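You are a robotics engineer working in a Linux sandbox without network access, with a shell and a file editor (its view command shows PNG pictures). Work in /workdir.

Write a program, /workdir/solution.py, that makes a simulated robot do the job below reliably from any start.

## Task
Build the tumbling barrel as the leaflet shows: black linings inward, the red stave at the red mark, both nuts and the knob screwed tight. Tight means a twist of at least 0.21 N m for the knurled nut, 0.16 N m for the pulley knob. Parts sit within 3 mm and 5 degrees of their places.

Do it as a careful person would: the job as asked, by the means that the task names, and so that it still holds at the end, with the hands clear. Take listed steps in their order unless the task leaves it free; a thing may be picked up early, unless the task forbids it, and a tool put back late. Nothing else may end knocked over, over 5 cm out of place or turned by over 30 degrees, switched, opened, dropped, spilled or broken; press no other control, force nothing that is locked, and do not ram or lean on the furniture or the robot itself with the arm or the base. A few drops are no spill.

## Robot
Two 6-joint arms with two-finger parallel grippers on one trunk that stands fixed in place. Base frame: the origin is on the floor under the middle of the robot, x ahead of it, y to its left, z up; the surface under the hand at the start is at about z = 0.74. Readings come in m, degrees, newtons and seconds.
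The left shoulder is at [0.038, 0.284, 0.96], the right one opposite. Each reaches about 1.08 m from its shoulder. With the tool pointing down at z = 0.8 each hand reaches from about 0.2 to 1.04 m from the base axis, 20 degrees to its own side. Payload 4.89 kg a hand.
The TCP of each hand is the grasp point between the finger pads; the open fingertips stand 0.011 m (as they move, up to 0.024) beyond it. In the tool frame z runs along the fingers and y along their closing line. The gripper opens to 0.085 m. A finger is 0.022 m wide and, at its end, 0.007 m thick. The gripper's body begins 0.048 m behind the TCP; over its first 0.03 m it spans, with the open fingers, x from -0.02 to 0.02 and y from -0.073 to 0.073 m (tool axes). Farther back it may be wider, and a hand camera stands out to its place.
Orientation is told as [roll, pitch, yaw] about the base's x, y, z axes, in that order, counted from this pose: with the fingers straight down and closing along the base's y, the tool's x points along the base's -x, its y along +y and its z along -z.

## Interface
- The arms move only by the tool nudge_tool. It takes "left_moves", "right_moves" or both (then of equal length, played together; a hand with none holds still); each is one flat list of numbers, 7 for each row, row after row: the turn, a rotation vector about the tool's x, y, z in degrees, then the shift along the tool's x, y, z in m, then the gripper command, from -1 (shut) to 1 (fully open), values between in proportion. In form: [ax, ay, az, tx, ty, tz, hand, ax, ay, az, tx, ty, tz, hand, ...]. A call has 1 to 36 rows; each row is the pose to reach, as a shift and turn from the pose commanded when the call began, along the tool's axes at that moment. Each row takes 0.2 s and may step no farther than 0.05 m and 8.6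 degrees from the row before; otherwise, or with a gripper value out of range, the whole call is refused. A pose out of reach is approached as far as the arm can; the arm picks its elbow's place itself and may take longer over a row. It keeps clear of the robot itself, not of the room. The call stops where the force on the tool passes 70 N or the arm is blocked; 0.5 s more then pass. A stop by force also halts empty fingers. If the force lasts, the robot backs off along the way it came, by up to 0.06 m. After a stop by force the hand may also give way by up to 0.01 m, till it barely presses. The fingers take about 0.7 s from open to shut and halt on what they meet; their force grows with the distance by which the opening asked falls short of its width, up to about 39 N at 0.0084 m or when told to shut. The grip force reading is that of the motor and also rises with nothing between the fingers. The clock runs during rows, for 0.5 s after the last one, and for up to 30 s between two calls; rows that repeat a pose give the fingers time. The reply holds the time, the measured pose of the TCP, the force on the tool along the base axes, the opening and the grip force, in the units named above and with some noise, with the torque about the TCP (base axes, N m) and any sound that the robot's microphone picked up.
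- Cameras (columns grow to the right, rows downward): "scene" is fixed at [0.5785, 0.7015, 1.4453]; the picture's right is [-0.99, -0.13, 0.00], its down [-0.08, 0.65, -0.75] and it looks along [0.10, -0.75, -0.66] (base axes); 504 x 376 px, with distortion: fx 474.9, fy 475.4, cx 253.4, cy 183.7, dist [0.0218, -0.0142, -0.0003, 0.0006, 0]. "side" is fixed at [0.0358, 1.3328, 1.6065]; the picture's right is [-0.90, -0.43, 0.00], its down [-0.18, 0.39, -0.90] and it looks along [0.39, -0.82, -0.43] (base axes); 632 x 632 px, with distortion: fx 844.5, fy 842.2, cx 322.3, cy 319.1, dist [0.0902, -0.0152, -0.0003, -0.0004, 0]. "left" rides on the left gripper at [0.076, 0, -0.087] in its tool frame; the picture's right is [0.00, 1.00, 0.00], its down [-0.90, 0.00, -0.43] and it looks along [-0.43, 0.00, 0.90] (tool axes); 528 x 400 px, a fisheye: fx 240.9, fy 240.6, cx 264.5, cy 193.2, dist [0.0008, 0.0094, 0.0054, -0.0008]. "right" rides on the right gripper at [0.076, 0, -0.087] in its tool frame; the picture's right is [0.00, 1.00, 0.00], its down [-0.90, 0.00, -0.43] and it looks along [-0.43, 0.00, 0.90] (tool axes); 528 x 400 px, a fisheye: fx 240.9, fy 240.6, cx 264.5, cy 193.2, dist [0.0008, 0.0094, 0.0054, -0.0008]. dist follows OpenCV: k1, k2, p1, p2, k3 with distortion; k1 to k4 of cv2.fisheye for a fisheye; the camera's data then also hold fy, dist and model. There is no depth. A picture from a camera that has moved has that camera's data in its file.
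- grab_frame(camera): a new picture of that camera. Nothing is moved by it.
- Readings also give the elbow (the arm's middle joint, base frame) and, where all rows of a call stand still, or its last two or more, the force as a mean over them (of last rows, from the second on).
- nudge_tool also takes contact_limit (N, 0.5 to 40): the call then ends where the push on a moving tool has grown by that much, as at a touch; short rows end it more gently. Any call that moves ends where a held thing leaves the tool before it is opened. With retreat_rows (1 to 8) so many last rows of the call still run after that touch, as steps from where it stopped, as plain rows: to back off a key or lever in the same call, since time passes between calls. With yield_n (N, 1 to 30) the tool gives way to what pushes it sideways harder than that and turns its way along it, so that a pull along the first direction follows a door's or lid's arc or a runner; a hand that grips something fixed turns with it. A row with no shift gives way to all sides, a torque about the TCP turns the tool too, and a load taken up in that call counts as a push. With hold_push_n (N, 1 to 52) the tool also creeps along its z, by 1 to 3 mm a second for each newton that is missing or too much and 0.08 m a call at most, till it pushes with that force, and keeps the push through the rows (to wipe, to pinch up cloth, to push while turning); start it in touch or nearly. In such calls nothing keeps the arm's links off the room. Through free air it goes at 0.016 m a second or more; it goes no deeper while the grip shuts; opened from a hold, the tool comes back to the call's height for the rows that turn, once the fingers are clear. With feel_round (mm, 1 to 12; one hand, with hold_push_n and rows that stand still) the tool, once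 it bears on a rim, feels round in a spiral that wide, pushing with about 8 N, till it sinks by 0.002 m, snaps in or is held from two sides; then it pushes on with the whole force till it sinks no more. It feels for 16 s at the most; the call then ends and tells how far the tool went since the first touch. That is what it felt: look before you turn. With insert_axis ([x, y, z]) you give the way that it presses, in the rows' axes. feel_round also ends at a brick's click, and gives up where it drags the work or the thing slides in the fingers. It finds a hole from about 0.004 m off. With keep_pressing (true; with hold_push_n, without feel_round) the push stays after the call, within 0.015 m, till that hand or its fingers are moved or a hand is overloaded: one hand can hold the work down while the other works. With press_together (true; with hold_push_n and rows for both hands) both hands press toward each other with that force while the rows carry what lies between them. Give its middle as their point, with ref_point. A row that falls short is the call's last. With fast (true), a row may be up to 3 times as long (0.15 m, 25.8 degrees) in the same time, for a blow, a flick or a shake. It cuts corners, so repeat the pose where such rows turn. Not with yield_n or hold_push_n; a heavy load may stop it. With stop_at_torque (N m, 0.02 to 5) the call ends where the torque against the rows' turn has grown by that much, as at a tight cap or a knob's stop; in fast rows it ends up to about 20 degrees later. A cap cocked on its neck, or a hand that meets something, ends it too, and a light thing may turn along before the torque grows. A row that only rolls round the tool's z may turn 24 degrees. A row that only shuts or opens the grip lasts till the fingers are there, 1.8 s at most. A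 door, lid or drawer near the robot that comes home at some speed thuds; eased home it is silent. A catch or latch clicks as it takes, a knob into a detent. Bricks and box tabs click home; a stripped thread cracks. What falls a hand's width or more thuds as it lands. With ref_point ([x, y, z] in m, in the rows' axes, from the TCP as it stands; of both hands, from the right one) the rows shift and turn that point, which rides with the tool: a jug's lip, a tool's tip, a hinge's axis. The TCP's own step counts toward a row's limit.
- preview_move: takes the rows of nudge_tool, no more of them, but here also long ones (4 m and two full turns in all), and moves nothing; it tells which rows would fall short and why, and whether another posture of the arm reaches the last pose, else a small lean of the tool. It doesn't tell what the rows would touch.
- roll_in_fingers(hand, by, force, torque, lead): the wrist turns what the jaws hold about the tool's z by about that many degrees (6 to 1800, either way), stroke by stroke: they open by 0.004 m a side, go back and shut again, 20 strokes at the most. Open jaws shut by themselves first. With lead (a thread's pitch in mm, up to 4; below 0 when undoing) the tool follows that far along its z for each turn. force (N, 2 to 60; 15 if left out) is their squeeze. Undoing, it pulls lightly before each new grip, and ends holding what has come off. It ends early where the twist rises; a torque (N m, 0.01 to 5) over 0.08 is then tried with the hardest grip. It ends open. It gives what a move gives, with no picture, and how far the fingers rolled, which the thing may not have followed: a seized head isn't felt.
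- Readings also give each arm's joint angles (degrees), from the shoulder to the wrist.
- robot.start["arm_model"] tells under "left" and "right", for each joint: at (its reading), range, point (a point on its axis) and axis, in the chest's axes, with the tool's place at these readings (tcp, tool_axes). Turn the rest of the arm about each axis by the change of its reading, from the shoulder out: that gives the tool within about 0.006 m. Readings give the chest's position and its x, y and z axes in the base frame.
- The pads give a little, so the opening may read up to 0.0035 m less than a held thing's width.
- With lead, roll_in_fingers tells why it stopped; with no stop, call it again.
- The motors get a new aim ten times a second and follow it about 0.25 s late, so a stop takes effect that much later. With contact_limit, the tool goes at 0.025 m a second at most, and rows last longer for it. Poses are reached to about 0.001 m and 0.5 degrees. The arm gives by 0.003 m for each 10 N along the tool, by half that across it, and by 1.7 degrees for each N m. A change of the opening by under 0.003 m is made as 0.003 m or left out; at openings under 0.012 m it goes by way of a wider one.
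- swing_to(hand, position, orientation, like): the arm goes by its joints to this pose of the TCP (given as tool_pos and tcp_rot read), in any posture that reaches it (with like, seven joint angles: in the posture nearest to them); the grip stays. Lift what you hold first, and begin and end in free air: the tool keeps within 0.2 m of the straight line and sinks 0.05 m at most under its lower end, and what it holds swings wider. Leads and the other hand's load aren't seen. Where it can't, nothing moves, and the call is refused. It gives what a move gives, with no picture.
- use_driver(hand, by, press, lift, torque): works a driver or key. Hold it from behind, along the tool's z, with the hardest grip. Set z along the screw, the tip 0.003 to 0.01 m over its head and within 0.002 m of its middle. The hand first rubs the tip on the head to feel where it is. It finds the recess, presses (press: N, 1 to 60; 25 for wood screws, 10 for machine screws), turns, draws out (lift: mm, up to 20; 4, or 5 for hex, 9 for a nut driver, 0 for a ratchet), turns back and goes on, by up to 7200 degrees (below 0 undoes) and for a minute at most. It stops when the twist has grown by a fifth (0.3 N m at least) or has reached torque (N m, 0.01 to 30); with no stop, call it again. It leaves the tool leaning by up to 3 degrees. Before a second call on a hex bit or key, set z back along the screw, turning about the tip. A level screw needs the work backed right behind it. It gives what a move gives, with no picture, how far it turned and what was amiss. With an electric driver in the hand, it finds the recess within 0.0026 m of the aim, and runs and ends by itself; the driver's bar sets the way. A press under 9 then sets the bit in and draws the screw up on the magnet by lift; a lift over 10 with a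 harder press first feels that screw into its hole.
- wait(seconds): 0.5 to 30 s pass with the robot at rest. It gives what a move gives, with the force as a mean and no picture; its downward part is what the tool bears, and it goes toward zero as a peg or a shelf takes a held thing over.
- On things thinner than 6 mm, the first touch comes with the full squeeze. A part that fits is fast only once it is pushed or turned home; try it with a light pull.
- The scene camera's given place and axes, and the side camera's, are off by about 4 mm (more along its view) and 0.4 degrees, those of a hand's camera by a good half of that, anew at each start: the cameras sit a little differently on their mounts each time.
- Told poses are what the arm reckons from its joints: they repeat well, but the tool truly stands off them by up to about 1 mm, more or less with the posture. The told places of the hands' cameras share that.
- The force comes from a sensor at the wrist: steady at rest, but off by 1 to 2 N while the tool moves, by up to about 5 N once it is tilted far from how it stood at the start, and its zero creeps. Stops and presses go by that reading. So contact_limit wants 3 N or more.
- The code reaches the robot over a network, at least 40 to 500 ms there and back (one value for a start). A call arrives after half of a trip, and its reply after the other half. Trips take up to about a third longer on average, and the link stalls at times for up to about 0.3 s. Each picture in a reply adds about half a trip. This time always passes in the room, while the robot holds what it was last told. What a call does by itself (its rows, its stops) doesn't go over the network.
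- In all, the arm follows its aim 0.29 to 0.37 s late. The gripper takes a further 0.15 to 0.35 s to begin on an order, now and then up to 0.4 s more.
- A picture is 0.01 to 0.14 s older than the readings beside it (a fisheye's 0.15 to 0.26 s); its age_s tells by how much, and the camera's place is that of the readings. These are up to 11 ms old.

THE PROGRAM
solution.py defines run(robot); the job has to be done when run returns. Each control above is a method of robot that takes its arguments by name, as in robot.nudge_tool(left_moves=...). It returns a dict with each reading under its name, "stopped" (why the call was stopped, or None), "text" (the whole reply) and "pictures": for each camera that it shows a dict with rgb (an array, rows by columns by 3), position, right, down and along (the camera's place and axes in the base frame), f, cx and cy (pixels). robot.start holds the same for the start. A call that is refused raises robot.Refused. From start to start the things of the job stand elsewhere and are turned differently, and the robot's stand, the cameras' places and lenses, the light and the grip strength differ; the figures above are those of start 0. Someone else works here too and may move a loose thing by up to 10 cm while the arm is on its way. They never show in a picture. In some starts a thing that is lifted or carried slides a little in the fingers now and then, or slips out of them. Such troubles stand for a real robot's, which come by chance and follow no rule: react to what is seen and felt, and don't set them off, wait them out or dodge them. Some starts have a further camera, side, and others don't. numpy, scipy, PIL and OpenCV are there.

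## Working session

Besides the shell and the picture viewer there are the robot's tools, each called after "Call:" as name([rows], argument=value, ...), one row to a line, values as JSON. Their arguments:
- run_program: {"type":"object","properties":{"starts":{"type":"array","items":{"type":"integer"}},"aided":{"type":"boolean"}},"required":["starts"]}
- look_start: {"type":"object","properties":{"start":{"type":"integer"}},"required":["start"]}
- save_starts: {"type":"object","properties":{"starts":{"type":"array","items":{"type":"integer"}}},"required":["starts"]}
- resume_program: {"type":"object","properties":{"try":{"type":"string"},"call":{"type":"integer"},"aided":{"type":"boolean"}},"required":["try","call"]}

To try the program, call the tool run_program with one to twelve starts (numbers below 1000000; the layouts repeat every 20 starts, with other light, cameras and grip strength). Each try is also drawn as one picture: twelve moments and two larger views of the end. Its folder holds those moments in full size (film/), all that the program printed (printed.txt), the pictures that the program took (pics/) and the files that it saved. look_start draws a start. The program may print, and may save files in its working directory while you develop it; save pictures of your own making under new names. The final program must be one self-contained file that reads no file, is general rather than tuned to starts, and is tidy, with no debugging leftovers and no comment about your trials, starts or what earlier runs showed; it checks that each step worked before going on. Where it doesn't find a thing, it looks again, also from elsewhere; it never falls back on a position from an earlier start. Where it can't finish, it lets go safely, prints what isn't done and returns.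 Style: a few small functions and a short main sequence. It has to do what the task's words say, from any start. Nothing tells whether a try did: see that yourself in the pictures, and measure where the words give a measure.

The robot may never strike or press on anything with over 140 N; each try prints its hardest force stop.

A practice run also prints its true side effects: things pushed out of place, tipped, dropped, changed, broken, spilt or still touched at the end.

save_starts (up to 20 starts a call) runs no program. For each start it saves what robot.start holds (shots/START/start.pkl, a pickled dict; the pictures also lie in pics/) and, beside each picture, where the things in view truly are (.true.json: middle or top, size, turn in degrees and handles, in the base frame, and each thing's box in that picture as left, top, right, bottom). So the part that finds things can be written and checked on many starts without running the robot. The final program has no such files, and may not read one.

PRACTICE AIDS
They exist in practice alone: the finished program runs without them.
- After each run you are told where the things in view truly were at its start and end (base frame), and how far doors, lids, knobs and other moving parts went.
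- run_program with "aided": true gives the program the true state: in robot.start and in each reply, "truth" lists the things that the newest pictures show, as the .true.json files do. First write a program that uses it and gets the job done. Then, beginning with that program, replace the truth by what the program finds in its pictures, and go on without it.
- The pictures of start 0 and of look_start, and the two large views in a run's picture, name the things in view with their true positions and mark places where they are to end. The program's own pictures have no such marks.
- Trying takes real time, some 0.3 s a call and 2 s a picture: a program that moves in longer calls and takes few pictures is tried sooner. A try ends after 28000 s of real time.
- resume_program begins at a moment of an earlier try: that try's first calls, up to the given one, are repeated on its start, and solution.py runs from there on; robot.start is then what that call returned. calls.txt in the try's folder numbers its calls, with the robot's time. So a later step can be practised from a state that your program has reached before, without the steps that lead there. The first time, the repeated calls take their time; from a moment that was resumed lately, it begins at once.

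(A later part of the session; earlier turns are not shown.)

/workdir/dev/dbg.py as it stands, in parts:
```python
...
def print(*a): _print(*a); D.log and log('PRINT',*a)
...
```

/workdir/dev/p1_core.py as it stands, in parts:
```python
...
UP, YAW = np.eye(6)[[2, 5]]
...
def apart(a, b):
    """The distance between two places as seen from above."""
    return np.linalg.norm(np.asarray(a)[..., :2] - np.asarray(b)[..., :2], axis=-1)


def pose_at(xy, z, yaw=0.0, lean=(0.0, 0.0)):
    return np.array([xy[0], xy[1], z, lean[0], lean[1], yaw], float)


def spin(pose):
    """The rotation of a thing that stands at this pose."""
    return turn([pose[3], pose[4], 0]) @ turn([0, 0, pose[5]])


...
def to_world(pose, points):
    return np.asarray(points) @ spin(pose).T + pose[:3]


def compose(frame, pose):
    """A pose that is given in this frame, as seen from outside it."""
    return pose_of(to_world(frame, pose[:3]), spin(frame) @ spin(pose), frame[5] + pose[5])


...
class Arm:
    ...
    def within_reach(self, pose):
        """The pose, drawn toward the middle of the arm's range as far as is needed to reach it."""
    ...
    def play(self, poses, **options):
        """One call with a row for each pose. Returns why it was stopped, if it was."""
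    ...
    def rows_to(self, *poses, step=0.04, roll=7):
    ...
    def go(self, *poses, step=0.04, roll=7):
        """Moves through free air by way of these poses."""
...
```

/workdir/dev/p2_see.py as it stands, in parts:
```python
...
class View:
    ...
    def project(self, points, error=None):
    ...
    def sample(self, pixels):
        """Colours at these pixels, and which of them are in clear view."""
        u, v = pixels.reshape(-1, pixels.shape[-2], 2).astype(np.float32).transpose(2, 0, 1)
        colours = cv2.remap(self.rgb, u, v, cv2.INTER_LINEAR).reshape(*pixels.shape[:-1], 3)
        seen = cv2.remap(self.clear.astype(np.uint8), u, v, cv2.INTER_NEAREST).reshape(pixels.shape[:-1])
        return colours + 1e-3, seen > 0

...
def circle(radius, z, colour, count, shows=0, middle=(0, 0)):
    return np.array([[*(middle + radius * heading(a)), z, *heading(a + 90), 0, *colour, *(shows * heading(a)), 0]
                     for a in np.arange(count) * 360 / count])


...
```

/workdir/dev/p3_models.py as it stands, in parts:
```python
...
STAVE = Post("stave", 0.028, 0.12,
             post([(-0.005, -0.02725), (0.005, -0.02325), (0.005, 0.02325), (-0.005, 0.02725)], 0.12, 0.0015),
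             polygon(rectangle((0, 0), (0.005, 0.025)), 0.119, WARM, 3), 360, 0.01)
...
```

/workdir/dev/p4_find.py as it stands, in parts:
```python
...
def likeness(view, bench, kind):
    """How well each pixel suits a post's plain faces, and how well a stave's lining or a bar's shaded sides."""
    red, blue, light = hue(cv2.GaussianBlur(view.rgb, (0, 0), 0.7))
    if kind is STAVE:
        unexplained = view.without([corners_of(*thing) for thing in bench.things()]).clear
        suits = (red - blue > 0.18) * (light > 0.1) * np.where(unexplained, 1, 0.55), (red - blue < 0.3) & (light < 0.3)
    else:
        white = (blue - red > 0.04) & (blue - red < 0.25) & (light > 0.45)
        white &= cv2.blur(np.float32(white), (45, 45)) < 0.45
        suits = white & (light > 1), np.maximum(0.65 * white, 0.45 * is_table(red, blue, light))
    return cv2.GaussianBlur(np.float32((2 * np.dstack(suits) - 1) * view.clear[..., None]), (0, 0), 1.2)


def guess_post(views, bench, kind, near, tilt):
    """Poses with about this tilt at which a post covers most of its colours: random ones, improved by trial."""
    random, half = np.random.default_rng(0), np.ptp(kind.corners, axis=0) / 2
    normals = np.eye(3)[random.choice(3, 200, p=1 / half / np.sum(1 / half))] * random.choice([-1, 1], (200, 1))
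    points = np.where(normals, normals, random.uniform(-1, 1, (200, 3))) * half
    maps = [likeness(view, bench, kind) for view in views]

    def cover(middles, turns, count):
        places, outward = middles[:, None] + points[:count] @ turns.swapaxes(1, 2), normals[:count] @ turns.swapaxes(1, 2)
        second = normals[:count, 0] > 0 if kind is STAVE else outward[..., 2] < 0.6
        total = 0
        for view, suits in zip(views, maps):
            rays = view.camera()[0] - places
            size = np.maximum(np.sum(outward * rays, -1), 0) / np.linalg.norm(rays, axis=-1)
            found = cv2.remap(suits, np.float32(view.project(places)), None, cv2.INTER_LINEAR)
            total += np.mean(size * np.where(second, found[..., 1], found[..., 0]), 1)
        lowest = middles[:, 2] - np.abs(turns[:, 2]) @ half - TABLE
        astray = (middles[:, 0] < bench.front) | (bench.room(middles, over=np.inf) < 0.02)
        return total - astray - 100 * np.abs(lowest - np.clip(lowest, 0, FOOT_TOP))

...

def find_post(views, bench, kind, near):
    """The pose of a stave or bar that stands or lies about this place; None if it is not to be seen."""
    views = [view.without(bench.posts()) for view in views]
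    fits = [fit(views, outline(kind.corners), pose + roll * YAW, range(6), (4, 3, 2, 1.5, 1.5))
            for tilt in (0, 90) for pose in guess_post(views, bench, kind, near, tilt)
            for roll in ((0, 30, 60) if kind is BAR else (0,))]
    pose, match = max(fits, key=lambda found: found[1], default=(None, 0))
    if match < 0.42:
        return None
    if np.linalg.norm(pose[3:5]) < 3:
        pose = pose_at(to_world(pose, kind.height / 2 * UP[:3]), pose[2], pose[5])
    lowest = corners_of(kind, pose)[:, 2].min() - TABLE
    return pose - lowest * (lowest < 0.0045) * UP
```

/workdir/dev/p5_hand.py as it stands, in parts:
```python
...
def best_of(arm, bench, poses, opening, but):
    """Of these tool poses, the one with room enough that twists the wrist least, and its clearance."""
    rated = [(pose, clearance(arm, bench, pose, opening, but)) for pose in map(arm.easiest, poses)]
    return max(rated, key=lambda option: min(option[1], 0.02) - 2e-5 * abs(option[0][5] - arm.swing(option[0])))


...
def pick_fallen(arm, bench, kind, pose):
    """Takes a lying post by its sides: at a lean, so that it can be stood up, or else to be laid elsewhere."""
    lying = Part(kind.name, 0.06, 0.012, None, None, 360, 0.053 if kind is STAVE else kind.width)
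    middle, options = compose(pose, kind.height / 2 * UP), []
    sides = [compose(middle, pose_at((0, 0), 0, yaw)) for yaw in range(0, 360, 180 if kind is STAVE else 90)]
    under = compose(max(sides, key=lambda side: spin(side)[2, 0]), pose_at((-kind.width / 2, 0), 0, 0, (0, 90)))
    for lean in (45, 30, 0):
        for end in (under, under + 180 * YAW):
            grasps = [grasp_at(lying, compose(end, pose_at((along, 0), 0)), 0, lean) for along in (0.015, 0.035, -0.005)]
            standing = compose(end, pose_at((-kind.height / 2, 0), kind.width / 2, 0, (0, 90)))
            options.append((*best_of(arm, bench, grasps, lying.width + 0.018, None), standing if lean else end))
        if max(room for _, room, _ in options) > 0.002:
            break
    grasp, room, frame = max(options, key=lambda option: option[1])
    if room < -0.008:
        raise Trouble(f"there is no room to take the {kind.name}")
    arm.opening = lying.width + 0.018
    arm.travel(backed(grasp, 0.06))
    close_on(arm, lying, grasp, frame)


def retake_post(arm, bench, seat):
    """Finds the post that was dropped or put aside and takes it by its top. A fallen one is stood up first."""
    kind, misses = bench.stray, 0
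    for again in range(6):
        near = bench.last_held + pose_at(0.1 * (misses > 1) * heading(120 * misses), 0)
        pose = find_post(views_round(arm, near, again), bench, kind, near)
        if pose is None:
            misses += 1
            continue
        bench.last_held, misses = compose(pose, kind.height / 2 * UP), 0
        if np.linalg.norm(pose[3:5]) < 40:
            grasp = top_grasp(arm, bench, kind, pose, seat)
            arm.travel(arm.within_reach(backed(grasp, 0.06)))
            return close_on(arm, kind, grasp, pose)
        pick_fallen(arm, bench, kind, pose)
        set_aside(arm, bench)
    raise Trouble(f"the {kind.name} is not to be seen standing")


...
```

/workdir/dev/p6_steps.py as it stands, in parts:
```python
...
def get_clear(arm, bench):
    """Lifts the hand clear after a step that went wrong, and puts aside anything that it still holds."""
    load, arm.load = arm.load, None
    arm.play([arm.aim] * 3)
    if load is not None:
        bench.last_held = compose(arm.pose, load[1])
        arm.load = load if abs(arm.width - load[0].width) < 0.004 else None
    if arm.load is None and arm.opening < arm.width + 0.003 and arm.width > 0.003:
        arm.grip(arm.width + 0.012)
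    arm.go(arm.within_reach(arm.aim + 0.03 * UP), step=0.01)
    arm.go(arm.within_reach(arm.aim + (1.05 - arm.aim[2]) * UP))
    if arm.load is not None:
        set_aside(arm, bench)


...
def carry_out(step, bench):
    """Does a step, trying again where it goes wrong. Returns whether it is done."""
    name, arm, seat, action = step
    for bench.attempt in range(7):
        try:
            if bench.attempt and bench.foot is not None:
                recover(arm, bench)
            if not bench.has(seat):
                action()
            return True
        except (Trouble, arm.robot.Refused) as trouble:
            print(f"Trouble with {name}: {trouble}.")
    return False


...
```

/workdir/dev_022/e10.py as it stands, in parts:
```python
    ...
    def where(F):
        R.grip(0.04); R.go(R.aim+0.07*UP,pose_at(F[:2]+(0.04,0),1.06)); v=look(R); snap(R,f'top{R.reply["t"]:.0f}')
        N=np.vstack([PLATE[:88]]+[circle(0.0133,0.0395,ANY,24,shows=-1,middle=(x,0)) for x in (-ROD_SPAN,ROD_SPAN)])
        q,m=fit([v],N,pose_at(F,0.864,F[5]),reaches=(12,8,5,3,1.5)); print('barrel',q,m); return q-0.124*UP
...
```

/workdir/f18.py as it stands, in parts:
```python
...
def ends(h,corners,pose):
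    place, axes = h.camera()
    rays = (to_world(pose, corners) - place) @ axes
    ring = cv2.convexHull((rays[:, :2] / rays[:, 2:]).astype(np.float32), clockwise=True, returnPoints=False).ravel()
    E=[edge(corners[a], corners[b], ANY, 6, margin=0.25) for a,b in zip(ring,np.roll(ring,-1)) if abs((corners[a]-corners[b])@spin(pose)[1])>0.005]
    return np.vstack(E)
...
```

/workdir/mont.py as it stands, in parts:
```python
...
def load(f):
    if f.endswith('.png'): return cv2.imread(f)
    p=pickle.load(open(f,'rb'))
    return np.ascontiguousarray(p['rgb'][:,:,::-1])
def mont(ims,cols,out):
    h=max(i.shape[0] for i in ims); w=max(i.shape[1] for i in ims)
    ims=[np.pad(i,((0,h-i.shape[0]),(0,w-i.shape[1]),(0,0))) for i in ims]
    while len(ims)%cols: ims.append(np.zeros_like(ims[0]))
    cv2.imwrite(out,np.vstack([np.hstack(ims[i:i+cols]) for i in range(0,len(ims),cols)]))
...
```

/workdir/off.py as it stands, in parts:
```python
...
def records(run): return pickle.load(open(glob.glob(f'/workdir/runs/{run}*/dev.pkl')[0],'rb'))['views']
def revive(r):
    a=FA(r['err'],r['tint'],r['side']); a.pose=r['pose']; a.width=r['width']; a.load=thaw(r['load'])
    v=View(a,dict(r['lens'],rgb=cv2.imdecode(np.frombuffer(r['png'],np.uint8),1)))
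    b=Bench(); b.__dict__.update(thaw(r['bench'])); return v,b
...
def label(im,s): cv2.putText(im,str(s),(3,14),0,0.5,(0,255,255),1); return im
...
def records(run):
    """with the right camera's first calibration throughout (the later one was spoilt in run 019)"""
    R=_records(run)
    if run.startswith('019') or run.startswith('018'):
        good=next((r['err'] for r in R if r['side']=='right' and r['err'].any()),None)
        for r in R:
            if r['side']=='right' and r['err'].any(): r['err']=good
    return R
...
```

View /workdir/v/a.png

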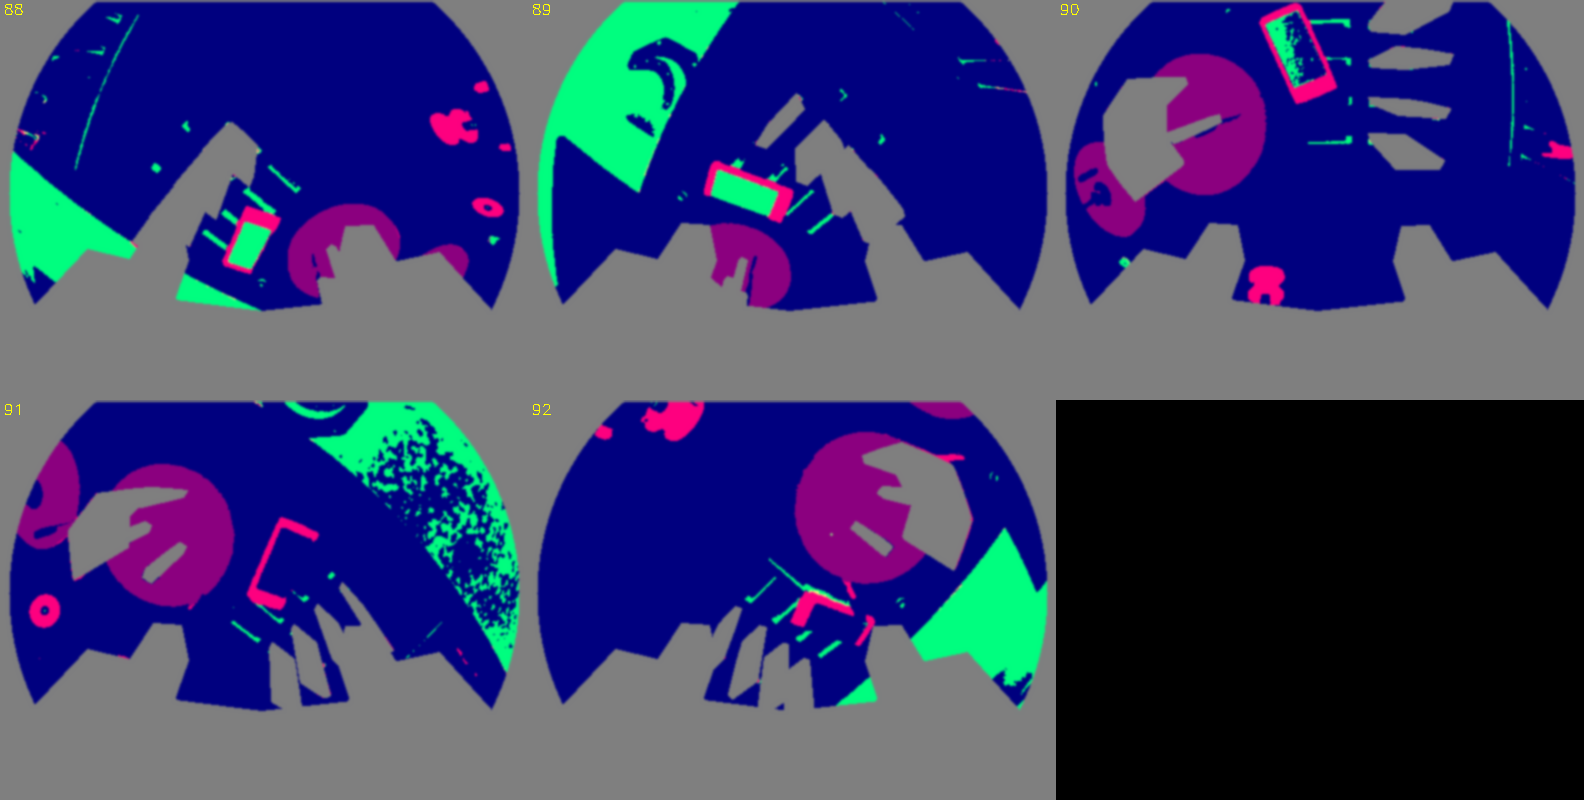

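```bash
cd /workdir && python3 - <<'E'
import re
def sub(f,a,b):
    s=open(f).read(); assert s.count(a)==1,(f,a,s.count(a)); open(f,'w').write(s.replace(a,b))
f='dev/p4_find.py'
sub(f,"""        suits = (red - blue > 0.18) * (light > 0.1) * np.where(unexplained, 1, 0.55), (red - blue < 0.3) & (light < 0.3)
""","""        suits = ((red - blue > 0.18) * (light > 0.1) * np.where(unexplained, 1, 0.55),
                 (red - blue < 0.3) & (light < np.where(blue - red < 0.27, 0.45, 0.3)))
""")
sub(f,"""    maps = [likeness(view, bench, kind) for view in views]
""","""    lined = (normals[:, 0] > 0) & np.all(np.abs(points[:, 1:]) < (0.021, 0.045), 1)
    maps = [likeness(view, bench, kind) for view in views]
""")
sub(f,"second = normals[:count, 0] > 0 if kind is STAVE","second = lined[:count] if kind is STAVE")
sub(f,'''def find_post(views''','''def foot_first(views, pose, near):
    """A lying stave's pose, counted from the end with the wide bare margin, or else from the end nearer to its fall."""
    def doubt(pose):
        margin = to_world(pose, [(0.005, y, 0.015) for y in (-0.01, 0, 0.01)])
        light = sum(view.sample(view.project(margin))[0].mean() for view in views)
        return apart(pose, near) - light * (spin(pose)[2, 0] > 0.5)

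    return min(pose, compose(pose, pose_at((0, 0), STAVE.height, 0, (180, 0))), key=doubt)


def find_post(views''')
sub(f,"""pose[2], pose[5])
    lowest""","""pose[2], pose[5])
    if np.linalg.norm(pose[3:5]) > 40 and kind is STAVE:
        pose = foot_first(views, pose, near)
    lowest""")
f='dev/p5_hand.py'
sub(f,"""    for lean in (45, 30, 0):
        for end in (under, under + 180 * YAW):
""","""    ends = sorted((under, under + 180 * YAW), key=lambda end: -spin(end)[:, 0] @ spin(pose)[:, 2])
    for lean in (45, 30, 0):
        for end in ends[:1 if kind is STAVE else 2]:
""")
sub(f,"""            standing = compose(end, pose_at((-kind.height / 2, 0), kind.width / 2, 0, (0, 90)))
            options.append((*best_of(arm, bench, grasps, lying.width + 0.018, None), standing if lean else end))
""","""            frame = pose_at((-kind.height / 2, 0), kind.width / 2, 0, (0, 90)) if lean else pose_at((-0.015, 0), 0)
            options.append((*best_of(arm, bench, grasps, lying.width + 0.018, None), compose(end, frame)))
""")
f='dev/p6_steps.py'
sub(f,"""    arm.go(arm.within_reach(arm.aim + 0.03 * UP), step=0.01)
""","""    arm.play(arm.rows_to(arm.within_reach(arm.aim + 0.03 * UP), step=0.01))
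""")
sub(f,"""        except (Trouble, arm.robot.Refused) as trouble:
            print(f"Trouble with {name}: {trouble}.")""","""        except (Trouble, ValueError, arm.robot.Refused) as trouble:
            print(f"Trouble with {name}: {trouble}.")""")
E
cat > f36.py <<'E'
from off import *
import time
_fit=fit; FITS=[]
import off
def fit2(*a,**k):
    r=_fit(*a,**k); FITS.append(r); return r
off.fit=fit2
def sets(runs):
    for run in runs:
        R=[r for r in records(run) if r['who']=='views_round']
        for i in range(0,len(R)-4,5): yield run,R[i:i+5]
def draw(v,kind,pose,size=300):
    im=np.ascontiguousarray(v.lens['rgb'][:,:,::-1]).copy(); uv=v.project(to_world(pose,kind.corners)); c=uv.mean(0); h=max(np.ptp(uv,axis=0).max()*.7,40)
    sc=size/2/h; M=np.array([[sc,0,size/2-sc*c[0]],[0,sc,size/2-sc*c[1]]]); im=cv2.warpAffine(im,M,(size,size),flags=cv2.INTER_CUBIC)
    for j,p in enumerate(uv): cv2.circle(im,tuple((p*sc+M[:,2]).astype(int)),2,(0,255,0) if kind.corners[j,2]<0.05 else (255,0,255),-1)
    return im
if __name__=='__main__':
    ims=[]
    for run,S in sets(sys.argv[1:]):
        V=[revive(r)[0] for r in S]; b=revive(S[0])[1]; kind,near=b.stray,b.last_held
        t=time.time(); b.__dict__.update({k:v for k,v in pickle.load(open(f'runs/{run}/dev.pkl','rb'))['states'][3]['bench'].items() if k=='to_tall'}); FITS.clear(); P=find_post(V,b,kind,near); F=sorted(FITS,key=lambda f:-f[1]) or [(near,0)]; pose,s=F[0]; pose=pose if P is None else P; c=to_world(pose,[0,0,kind.height/2])
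        T=[x for r in S for x in r['truth'] or [] if kind.name in x['name'] and 'holder' not in x['name']]; T=min(T,key=lambda x:np.linalg.norm(x['centre']-c))
        print(run,S[0]['n'],kind.name,'score %.2f'%s,'err',((c-T['centre'])*1000).round(1),'tilt %.1f'%np.linalg.norm(pose[3:5]),T['tilt'],'up %.2f'%spin(pose)[2,0],'%.0fs'%(time.time()-t),len(F),['%.2f@%d'%(m,1000*apart(to_world(p,[0,0,kind.height/2]),c)) for p,m in F[1:4]])
        ims+=[label(draw(V[j],kind,pose,200),run[4:]+' %d'%S[j]['n']) for j in (2,)]
    mont(ims,8,'v/a.png')
E
python3 f36.py 029_start11 029_start14
```

```text
029_start11 19 lifter bar score 0.80 err [-1.   0.6  0.5] tilt 0.0 0 up 0.00 4s 6 ['0.76@0', '0.50@2', '0.18@312']
029_start11 35 stave score 0.81 err [-1.1  0.7 -1.2] tilt 85.8 86 up -0.95 3s 2 ['0.80@0']
029_start11 40 stave score 0.64 err [-0.7 -0.3  0. ] tilt 0.0 180 up 0.00 6s 11 ['0.29@302', '0.23@309', '0.22@204']
029_start11 55 stave score 0.62 err [-1.9  1.5  4.8] tilt 86.0 90 up -1.00 4s 3 ['0.30@13', '0.24@34']
029_start11 64 stave score 0.75 err [-1.2  1.2  1.3] tilt 91.1 90 up -1.00 4s 3 ['0.68@0', '0.26@35']
029_start11 69 stave score 0.74 err [-0.5 -0.2  0. ] tilt 0.0 0 up 0.00 5s 9 ['0.30@250', '0.27@281', '0.25@279']
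029_start11 88 stave score 0.69 err [-0.2 -0.5 -0.3] tilt 89.2 90 up 1.00 4s 4 ['0.32@119', '0.31@104', '0.28@2']
029_start11 93 stave score 0.71 err [ 0.4 -0.4 -0.2] tilt 89.6 90 up 1.00 5s 5 ['0.36@5', '0.35@38', '0.33@114']
029_start11 98 stave score 0.69 err [-0.4  0.2 -1.4] tilt 90.6 90 up 0.99 4s 4 ['0.69@0', '0.38@128', '0.29@126']
029_start11 103 stave score 0.66 err [-0.  -0.7 -0.7] tilt 89.7 90 up 1.00 4s 5 ['0.42@39', '0.34@160', '0.34@4']
029_start11 108 stave score 0.71 err [ 0.5 -0.5 -0.7] tilt 89.4 90 up 1.00 4s 5 ['0.29@30', '0.28@145', '0.25@7']
029_start11 117 stave score 0.68 err [-0.5  0.2 -0.1] tilt 92.1 93 up 0.93 4s 4 ['0.34@32', '0.30@57', '0.25@66']
029_start11 126 stave score 0.68 err [-0.6  0.3  0.3] tilt 92.6 93 up 0.93 5s 7 ['0.37@90', '0.37@29', '0.36@9']
029_start11 131 stave score 0.68 err [-0.4  0.4 -0.2] tilt 92.0 93 up 0.93 4s 4 ['0.36@50', '0.33@15', '0.30@35']
029_start11 136 stave score 0.60 err [-1.6  0.7  1.1] tilt 93.1 93 up 0.92 5s 5 ['0.37@56', '0.37@92', '0.33@54']
029_start11 141 stave score 0.67 err [-0.7 -0.1  0.7] tilt 93.1 93 up 0.93 4s 3 ['0.37@104', '0.34@61']
029_start11 146 stave score 0.68 err [-0.7  0.4  0.8] tilt 92.8 93 up 0.92 5s 6 ['0.41@25', '0.33@57', '0.29@77']
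029_start11 155 stave score 0.64 err [-1.  -0.3  0.1] tilt 91.3 91 up 0.91 4s 3 ['0.29@58', '0.22@78']
029_start11 160 stave score 0.68 err [-0.3  0.  -0.4] tilt 90.3 91 up 0.90 4s 3 ['0.34@74', '0.33@46']
029_start11 165 stave score 0.63 err [-1.3  1.6  2.2] tilt 91.3 91 up 0.87 5s 9 ['0.38@84', '0.36@100', '0.35@73']
029_start11 174 stave score 0.62 err [-0.5 -0.  -0.5] tilt 90.0 91 up 0.90 6s 8 ['0.37@80', '0.35@74', '0.29@85']
029_start11 179 stave score 0.66 err [-0.7  0.1  0.8] tilt 91.1 91 up 0.89 5s 6 ['0.38@113', '0.31@70', '0.28@53']
029_start11 184 stave score 0.50 err [-1.   0.7  0.5] tilt 90.8 91 up 0.89 6s 10 ['0.44@46', '0.41@84', '0.37@118']
029_start11 189 stave score 0.60 err [-0.3 -0.3  0.1] tilt 90.8 91 up 0.90 4s 5 ['0.36@121', '0.35@79', '0.32@142']
029_start14 27 lifter bar score 0.87 err [ 0.4 -0.3  0.2] tilt 89.9 90 up 1.00 4s 6 ['0.86@0', '0.86@0', '0.37@1']
029_start14 32 lifter bar score 0.90 err [ 0.3 -0.4  0.6] tilt 90.5 90 up -0.02 4s 6 ['0.90@0', '0.89@0', '0.44@1']
029_start14 37 lifter bar score 0.91 err [ 0.3 -0.3  0. ] tilt 0.0 180 up 0.00 5s 12 ['0.91@0', '0.91@0', '0.16@306']
029_start14 54 stave score 0.88 err [-0.8 -0.4  0.3] tilt 90.1 90 up -1.00 4s 4 ['0.33@175', '0.26@161', '0.23@24']
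029_start14 59 stave score 0.82 err [ 0.3 -0.4  0. ] tilt 0.0 180 up 0.00 4s 3 ['0.33@182', '0.19@169']
029_start14 72 stave score 0.58 err [-0.4 -0.6  0.8] tilt 91.8 90 up -1.00 4s 2 ['0.42@1']
029_start14 77 stave score 0.84 err [-0.1 -0.1  0.1] tilt 84.3 95 up -0.95 4s 3 ['0.49@1', '0.28@17']
029_start14 82 stave score 0.87 err [-0.4 -0.2  0. ] tilt 0.0 0 up 0.00 4s 3 ['0.34@174', '0.24@157']
029_start14 101 stave score 0.84 err [ 0.2  0.2 -0.2] tilt 0.0 0 up 0.00 5s 6 ['0.34@192', '0.33@194', '0.29@202']
```

View /workdir/v/a.png

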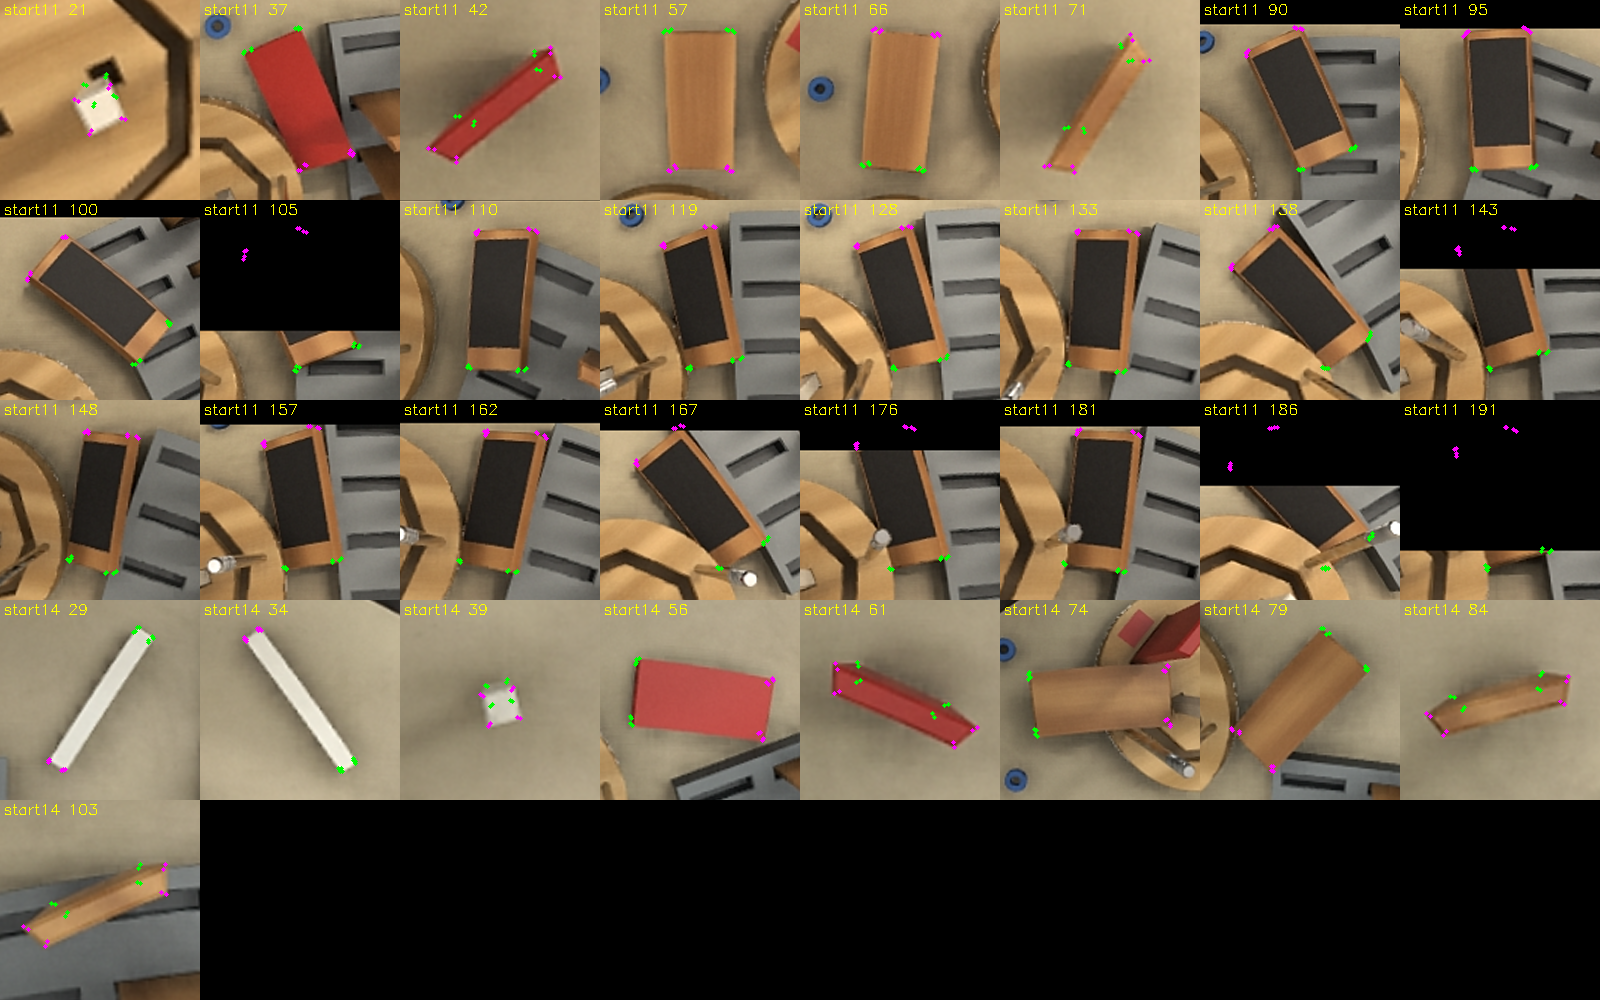

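```bash
cd /workdir && sed -i 's/    if match < 0.42:/    if match < 0.47:/' dev/p4_find.py && sed -i 's|bench.last_held, misses = compose(pose, kind.height / 2 \* UP), 0|bench.last_held, misses = compose(pose, kind.height / 3 * UP), 0|' dev/p5_hand.py && ./mk.sh
```

```text
RESUME=(None ,0)
STOP_AFTER=99
```

Call:
run_program(starts=[20,21,22,23,24,25], aided=false)

```text
start 20: the program ran to its end; ended at 1392 s after 762 calls; force stops 0; side effects: none; picture: runs/030_start20/film.png
truly, at the start (base frame, m): barrel foot middle [0.779, -0.047, 0.824], turned -89.0 degrees; barrel stave middle [0.669, 0.235, 0.806], turned 103.0 degrees; barrel stave middle [0.717, 0.246, 0.806], turned 103.0 degrees; barrel stave middle [0.766, 0.258, 0.806], turned 103.0 degrees; barrel stave middle [0.815, 0.269, 0.806], turned 103.0 degrees; red hatch stave middle [0.686, 0.157, 0.806], turned 103.0 degrees; barrel stave middle [0.735, 0.168, 0.806], turned 103.0 degrees; barrel stave middle [0.784, 0.18, 0.806], turned 103.0 degrees; barrel stave middle [0.833, 0.191, 0.806], turned 103.0 degrees; lifter bar middle [0.688, 0.307, 0.8], turned -77.0 degrees; lifter bar middle [0.766, 0.324, 0.8], turned -77.0 degrees; barrel top plate middle [0.841, -0.343, 0.776], turned -87.0 degrees; nylon spacer middle [0.591, 0.014, 0.744], turned 117.0 degrees; nylon spacer middle [0.688, -0.197, 0.744], turned 82.0 degrees; belt pulley middle [0.597, -0.475, 0.748], turned -9.0 degrees; knurled nut middle [0.695, -0.352, 0.746], turned -25.0 degrees
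truly, at the end (base frame, m): barrel foot middle [0.72, -0.009, 0.824], turned -90.0 degrees; barrel stave middle [0.779, 0.014, 0.812], turned -67.0 degrees; barrel stave middle [0.744, 0.049, 0.812], turned -23.0 degrees; barrel stave middle [0.695, 0.048, 0.812], turned 22.0 degrees; barrel stave middle [0.662, 0.014, 0.812], turned 67.0 degrees; red hatch stave middle [0.663, -0.034, 0.812], turned 112.0 degrees; barrel stave middle [0.697, -0.068, 0.812], turned 158.0 degrees; barrel stave middle [0.745, -0.067, 0.812], turned -158.0 degrees; barrel stave middle [0.779, -0.033, 0.812], turned -113.0 degrees; lifter bar middle [0.721, 0.021, 0.806], turned -90.0 degrees; lifter bar middle [0.72, -0.039, 0.806], turned -90.0 degrees; barrel top plate middle [0.72, -0.009, 0.9], turned -90.0 degrees; nylon spacer middle [0.719, -0.094, 0.886], turned 108.0 degrees; nylon spacer middle [0.721, 0.076, 0.886], turned 92.0 degrees; belt pulley middle [0.72, -0.009, 0.914], turned -1.0 degrees; knurled nut middle [0.72, -0.094, 0.897], turned 74.0 degrees
The barrel is built.
calls 762 t 1391.9 views 91

start 21: the program ran to its end; ended at 1542 s after 738 calls; force stops 0; side effects: none; picture: runs/030_start21/film.png
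truly, at the start (base frame, m): barrel foot middle [0.775, -0.012, 0.824], turned 13.0 degrees; barrel stave middle [0.699, 0.302, 0.806], turned 75.0 degrees; barrel stave middle [0.747, 0.289, 0.806], turned 75.0 degrees; barrel stave middle [0.796, 0.276, 0.806], turned 75.0 degrees; barrel stave middle [0.844, 0.262, 0.806], turned 75.0 degrees; red hatch stave middle [0.678, 0.225, 0.806], turned 75.0 degrees; barrel stave middle [0.726, 0.212, 0.806], turned 75.0 degrees; barrel stave middle [0.774, 0.198, 0.806], turned 75.0 degrees; barrel stave middle [0.823, 0.185, 0.806], turned 75.0 degrees; lifter bar middle [0.75, 0.355, 0.8], turned -105.0 degrees; lifter bar middle [0.827, 0.334, 0.8], turned -105.0 degrees; barrel top plate middle [0.84, -0.261, 0.776], turned -93.0 degrees; nylon spacer middle [0.582, -0.089, 0.744], turned 71.0 degrees; nylon spacer middle [0.593, 0.078, 0.744], turned 22.0 degrees; belt pulley middle [0.625, -0.447, 0.748], turned 70.0 degrees; knurled nut middle [0.623, -0.264, 0.746], turned -84.0 degrees
truly, at the end (base frame, m): barrel foot middle [0.718, -0.01, 0.824], turned 14.0 degrees; barrel stave middle [0.708, -0.072, 0.812], turned 172.0 degrees; barrel stave middle [0.656, -0.001, 0.812], turned 82.0 degrees; barrel stave middle [0.68, 0.04, 0.812], turned 37.0 degrees; barrel stave middle [0.667, -0.048, 0.812], turned 126.0 degrees; red hatch stave middle [0.756, -0.06, 0.812], turned -143.0 degrees; barrel stave middle [0.768, 0.028, 0.812], turned -53.0 degrees; barrel stave middle [0.78, -0.018, 0.812], turned -98.0 degrees; barrel stave middle [0.726, 0.052, 0.812], turned -8.0 degrees; lifter bar middle [0.688, -0.017, 0.806], turned -166.0 degrees; lifter bar middle [0.747, -0.003, 0.806], turned -166.0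 degrees; barrel top plate middle [0.718, -0.01, 0.9], turned 14.0 degrees; nylon spacer middle [0.635, -0.032, 0.886], turned 20.0 degrees; nylon spacer middle [0.8, 0.01, 0.886], turned 49.0 degrees; belt pulley middle [0.718, -0.01, 0.914], turned 106.0 degrees; knurled nut middle [0.635, -0.031, 0.897], turned 37.0 degrees
The barrel is built.
calls 738 t 1541.9 views 95

start 22: the program ran to its end; ended at 1521 s after 841 calls; force stops 0; side effects: none; picture: runs/030_start22/film.png
truly, at the start (base frame, m): barrel foot middle [0.585, -0.132, 0.824], turned -86.0 degrees; barrel stave middle [0.491, 0.197, 0.806], turned 73.0 degrees; barrel stave middle [0.539, 0.183, 0.806], turned 73.0 degrees; barrel stave middle [0.587, 0.168, 0.806], turned 73.0 degrees; barrel stave middle [0.634, 0.153, 0.806], turned 73.0 degrees; red hatch stave middle [0.467, 0.121, 0.806], turned 73.0 degrees; barrel stave middle [0.515, 0.106, 0.806], turned 73.0 degrees; barrel stave middle [0.563, 0.091, 0.806], turned 73.0 degrees; barrel stave middle [0.611, 0.077, 0.806], turned 73.0 degrees; lifter bar middle [0.544, 0.249, 0.8], turned -107.0 degrees; lifter bar middle [0.62, 0.225, 0.8], turned -107.0 degrees; barrel top plate middle [0.605, -0.362, 0.776], turned -87.0 degrees; nylon spacer middle [0.44, -0.192, 0.744], turned 139.0 degrees; nylon spacer middle [0.437, -0.081, 0.744], turned 179.0 degrees; belt pulley middle [0.853, -0.394, 0.748], turned 163.0 degrees; knurled nut middle [0.461, -0.302, 0.746], turned 81.0 degrees
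truly, at the end (base frame, m): barrel foot middle [0.585, -0.132, 0.824], turned -86.0 degrees; barrel stave middle [0.525, -0.11, 0.812], turned 71.0 degrees; barrel stave middle [0.557, -0.075, 0.812], turned 26.0 degrees; barrel stave middle [0.605, -0.072, 0.812], turned -19.0 degrees; barrel stave middle [0.641, -0.104, 0.812], turned -64.0 degrees; red hatch stave middle [0.529, -0.159, 0.812], turned 116.0 degrees; barrel stave middle [0.645, -0.152, 0.812], turned -109.0 degrees; barrel stave middle [0.613, -0.188, 0.812], turned -154.0 degrees; barrel stave middle [0.565, -0.191, 0.812], turned 161.0 degrees; lifter bar middle [0.583, -0.102, 0.806], turned 94.0 degrees; lifter bar middle [0.587, -0.161, 0.806], turned 94.0 degrees; barrel top plate middle [0.585, -0.132, 0.9], turned -87.0 degrees; nylon spacer middle [0.579, -0.046, 0.886], turned 136.0 degrees; nylon spacer middle [0.59, -0.216, 0.886], turned 175.0 degrees; belt pulley middle [0.585, -0.132, 0.914], turned 91.0 degrees; knurled nut middle [0.59, -0.216, 0.897], turned 166.0 degrees
Trouble with the pulley: the pulley has slid in the fingers.
Trouble with the pulley: something is in the way to the pulley.
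Trouble with the pulley: the pulley has slid in the fingers.
The barrel is built.
calls 841 t 1520.6 views 107

start 23: the program ran to its end; ended at 2330 s after 1081 calls; force stops 0; side effects: none; picture: runs/030_start23/film.png
truly, at the start (base frame, m): barrel foot middle [0.736, -0.005, 0.824], turned -82.0 degrees; barrel stave middle [0.701, 0.29, 0.806], turned 83.0 degrees; barrel stave middle [0.751, 0.284, 0.806], turned 83.0 degrees; barrel stave middle [0.801, 0.278, 0.806], turned 83.0 degrees; barrel stave middle [0.85, 0.271, 0.806], turned 83.0 degrees; red hatch stave middle [0.692, 0.211, 0.806], turned 83.0 degrees; barrel stave middle [0.741, 0.204, 0.806], turned 83.0 degrees; barrel stave middle [0.791, 0.198, 0.806], turned 83.0 degrees; barrel stave middle [0.84, 0.192, 0.806], turned 83.0 degrees; lifter bar middle [0.744, 0.35, 0.8], turned -97.0 degrees; lifter bar middle [0.824, 0.34, 0.8], turned -97.0 degrees; barrel top plate middle [0.759, -0.259, 0.776], turned -164.0 degrees; nylon spacer middle [0.549, -0.161, 0.744], turned -51.0 degrees; nylon spacer middle [0.569, 0.108, 0.744], turned 99.0 degrees; belt pulley middle [0.642, -0.476, 0.748], turned -113.0 degrees; knurled nut middle [0.535, -0.229, 0.746], turned 163.0 degrees
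truly, at the end (base frame, m): barrel foot middle [0.722, -0.001, 0.824], turned -82.0 degrees; barrel stave middle [0.691, 0.054, 0.812], turned 31.0 degrees; barrel stave middle [0.776, 0.031, 0.812], turned -59.0 degrees; barrel stave middle [0.738, 0.06, 0.812], turned -14.0 degrees; barrel stave middle [0.662, 0.014, 0.812], turned 76.0 degrees; red hatch stave middle [0.669, -0.034, 0.812], turned 121.0 degrees; barrel stave middle [0.707, -0.062, 0.812], turned 166.0 degrees; barrel stave middle [0.756, -0.055, 0.812], turned -149.0 degrees; barrel stave middle [0.784, -0.016, 0.812], turned -104.0 degrees; lifter bar middle [0.718, 0.029, 0.806], turned 99.0 degrees; lifter bar middle [0.727, -0.031, 0.806], turned 99.0 degrees; barrel top plate middle [0.722, -0.001, 0.9], turned -82.0 degrees; nylon spacer middle [0.709, 0.083, 0.886], turned -37.0 degrees; nylon spacer middle [0.734, -0.085, 0.886], turned 88.0 degrees; belt pulley middle [0.723, -0.001, 0.914], turned 8.0 degrees; knurled nut middle [0.71, 0.083, 0.897], turned -134.0 degrees
Trouble with the spacer: the fingers missed the spacer.
Trouble with the nut: the nut has slipped out of the fingers.
Trouble with the knob: the knob has slipped out of the fingers.
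Trouble with the knob: the knob does not go home.
Trouble with the knob: the knob does not go home.
Trouble with the knob: the knob does not go home.
Trouble with the knob: the knob does not go home.
Trouble with the knob: the knob does not go home.
Trouble with the knob: the knob is no longer where it was.
Not done: the knob, tightening the knob, tightening the knob, clearing the right hand.
calls 1081 t 2329.8 views 154

start 24: the program ran to its end; ended at 1528 s after 814 calls; force stops 0; side effects: none; picture: runs/030_start24/film.png
truly, at the start (base frame, m): barrel foot middle [0.845, -0.003, 0.824], turned -104.0 degrees; barrel stave middle [0.688, 0.3, 0.806], turned 75.0 degrees; barrel stave middle [0.737, 0.287, 0.806], turned 75.0 degrees; barrel stave middle [0.785, 0.275, 0.806], turned 75.0 degrees; barrel stave middle [0.833, 0.262, 0.806], turned 75.0 degrees; red hatch stave middle [0.668, 0.223, 0.806], turned 75.0 degrees; barrel stave middle [0.716, 0.21, 0.806], turned 75.0 degrees; barrel stave middle [0.764, 0.197, 0.806], turned 75.0 degrees; barrel stave middle [0.813, 0.184, 0.806], turned 75.0 degrees; lifter bar middle [0.739, 0.354, 0.8], turned -105.0 degrees; lifter bar middle [0.816, 0.334, 0.8], turned -105.0 degrees; barrel top plate middle [0.868, -0.259, 0.776], turned 7.0 degrees; nylon spacer middle [0.706, -0.389, 0.744], turned 106.0 degrees; nylon spacer middle [0.674, -0.061, 0.744], turned 176.0 degrees; belt pulley middle [0.803, -0.472, 0.748], turned -50.0 degrees; knurled nut middle [0.683, -0.183, 0.746], turned 96.0 degrees
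truly, at the end (base frame, m): barrel foot middle [0.723, -0.002, 0.824], turned -103.0 degrees; barrel stave middle [0.672, 0.035, 0.812], turned 54.0 degrees; barrel stave middle [0.713, 0.06, 0.812], turned 9.0 degrees; barrel stave middle [0.785, 0.009, 0.812], turned -81.0 degrees; barrel stave middle [0.76, 0.049, 0.812], turned -36.0 degrees; red hatch stave middle [0.661, -0.012, 0.812], turned 99.0 degrees; barrel stave middle [0.775, -0.038, 0.812], turned -126.0 degrees; barrel stave middle [0.688, -0.053, 0.812], turned 145.0 degrees; barrel stave middle [0.734, -0.064, 0.812], turned -171.0 degrees; lifter bar middle [0.73, 0.027, 0.806], turned 77.0 degrees; lifter bar middle [0.716, -0.031, 0.806], turned 77.0 degrees; barrel top plate middle [0.723, -0.001, 0.9], turned 76.0 degrees; nylon spacer middle [0.703, -0.084, 0.886], turned 130.0 degrees; nylon spacer middle [0.742, 0.081, 0.886], turned 178.0 degrees; belt pulley middle [0.723, -0.001, 0.914], turned 72.0 degrees; knurled nut middle [0.704, -0.084, 0.897], turned 152.0 degrees
Trouble with the nut: the fingers missed the nut.
The barrel is built.
calls 814 t 1527.7 views 101

start 25: the program ran to its end; ended at 1437 s after 713 calls; force stops 0; side effects: none; picture: runs/030_start25/film.png
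truly, at the start (base frame, m): barrel foot middle [0.607, 0.003, 0.824], turned -93.0 degrees; barrel stave middle [0.563, 0.249, 0.806], turned 113.0 degrees; barrel stave middle [0.609, 0.269, 0.806], turned 113.0 degrees; barrel stave middle [0.655, 0.289, 0.806], turned 113.0 degrees; barrel stave middle [0.701, 0.308, 0.806], turned 113.0 degrees; red hatch stave middle [0.595, 0.176, 0.806], turned 113.0 degrees; barrel stave middle [0.641, 0.195, 0.806], turned 113.0 degrees; barrel stave middle [0.687, 0.215, 0.806], turned 113.0 degrees; barrel stave middle [0.733, 0.235, 0.806], turned 113.0 degrees; lifter bar middle [0.57, 0.323, 0.8], turned -67.0 degrees; lifter bar middle [0.643, 0.354, 0.8], turned -67.0 degrees; barrel top plate middle [0.669, -0.254, 0.776], turned -110.0 degrees; nylon spacer middle [0.768, 0.085, 0.744], turned -141.0 degrees; nylon spacer middle [0.407, 0.027, 0.744], turned -179.0 degrees; belt pulley middle [0.559, -0.456, 0.748], turned 29.0 degrees; knurled nut middle [0.462, -0.158, 0.746], turned -72.0 degrees
truly, at the end (base frame, m): barrel foot middle [0.607, 0.003, 0.824], turned -94.0 degrees; barrel stave middle [0.664, -0.023, 0.812], turned -116.0 degrees; barrel stave middle [0.634, 0.06, 0.812], turned -27.0 degrees; barrel stave middle [0.586, 0.063, 0.812], turned 19.0 degrees; barrel stave middle [0.551, 0.03, 0.812], turned 64.0 degrees; red hatch stave middle [0.548, -0.018, 0.812], turned 109.0 degrees; barrel stave middle [0.581, -0.054, 0.812], turned 154.0 degrees; barrel stave middle [0.629, -0.056, 0.812], turned -161.0 degrees; barrel stave middle [0.667, 0.024, 0.812], turned -71.0 degrees; lifter bar middle [0.609, 0.033, 0.806], turned -93.0 degrees; lifter bar middle [0.606, -0.027, 0.806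], turned -93.0 degrees; barrel top plate middle [0.607, 0.002, 0.9], turned -94.0 degrees; nylon spacer middle [0.601, -0.082, 0.886], turned -102.0 degrees; nylon spacer middle [0.612, 0.088, 0.886], turned 161.0 degrees; belt pulley middle [0.607, 0.003, 0.914], turned 86.0 degrees; knurled nut middle [0.602, -0.082, 0.897], turned 3.0 degrees
The barrel is built.
calls 713 t 1437.2 views 82
```

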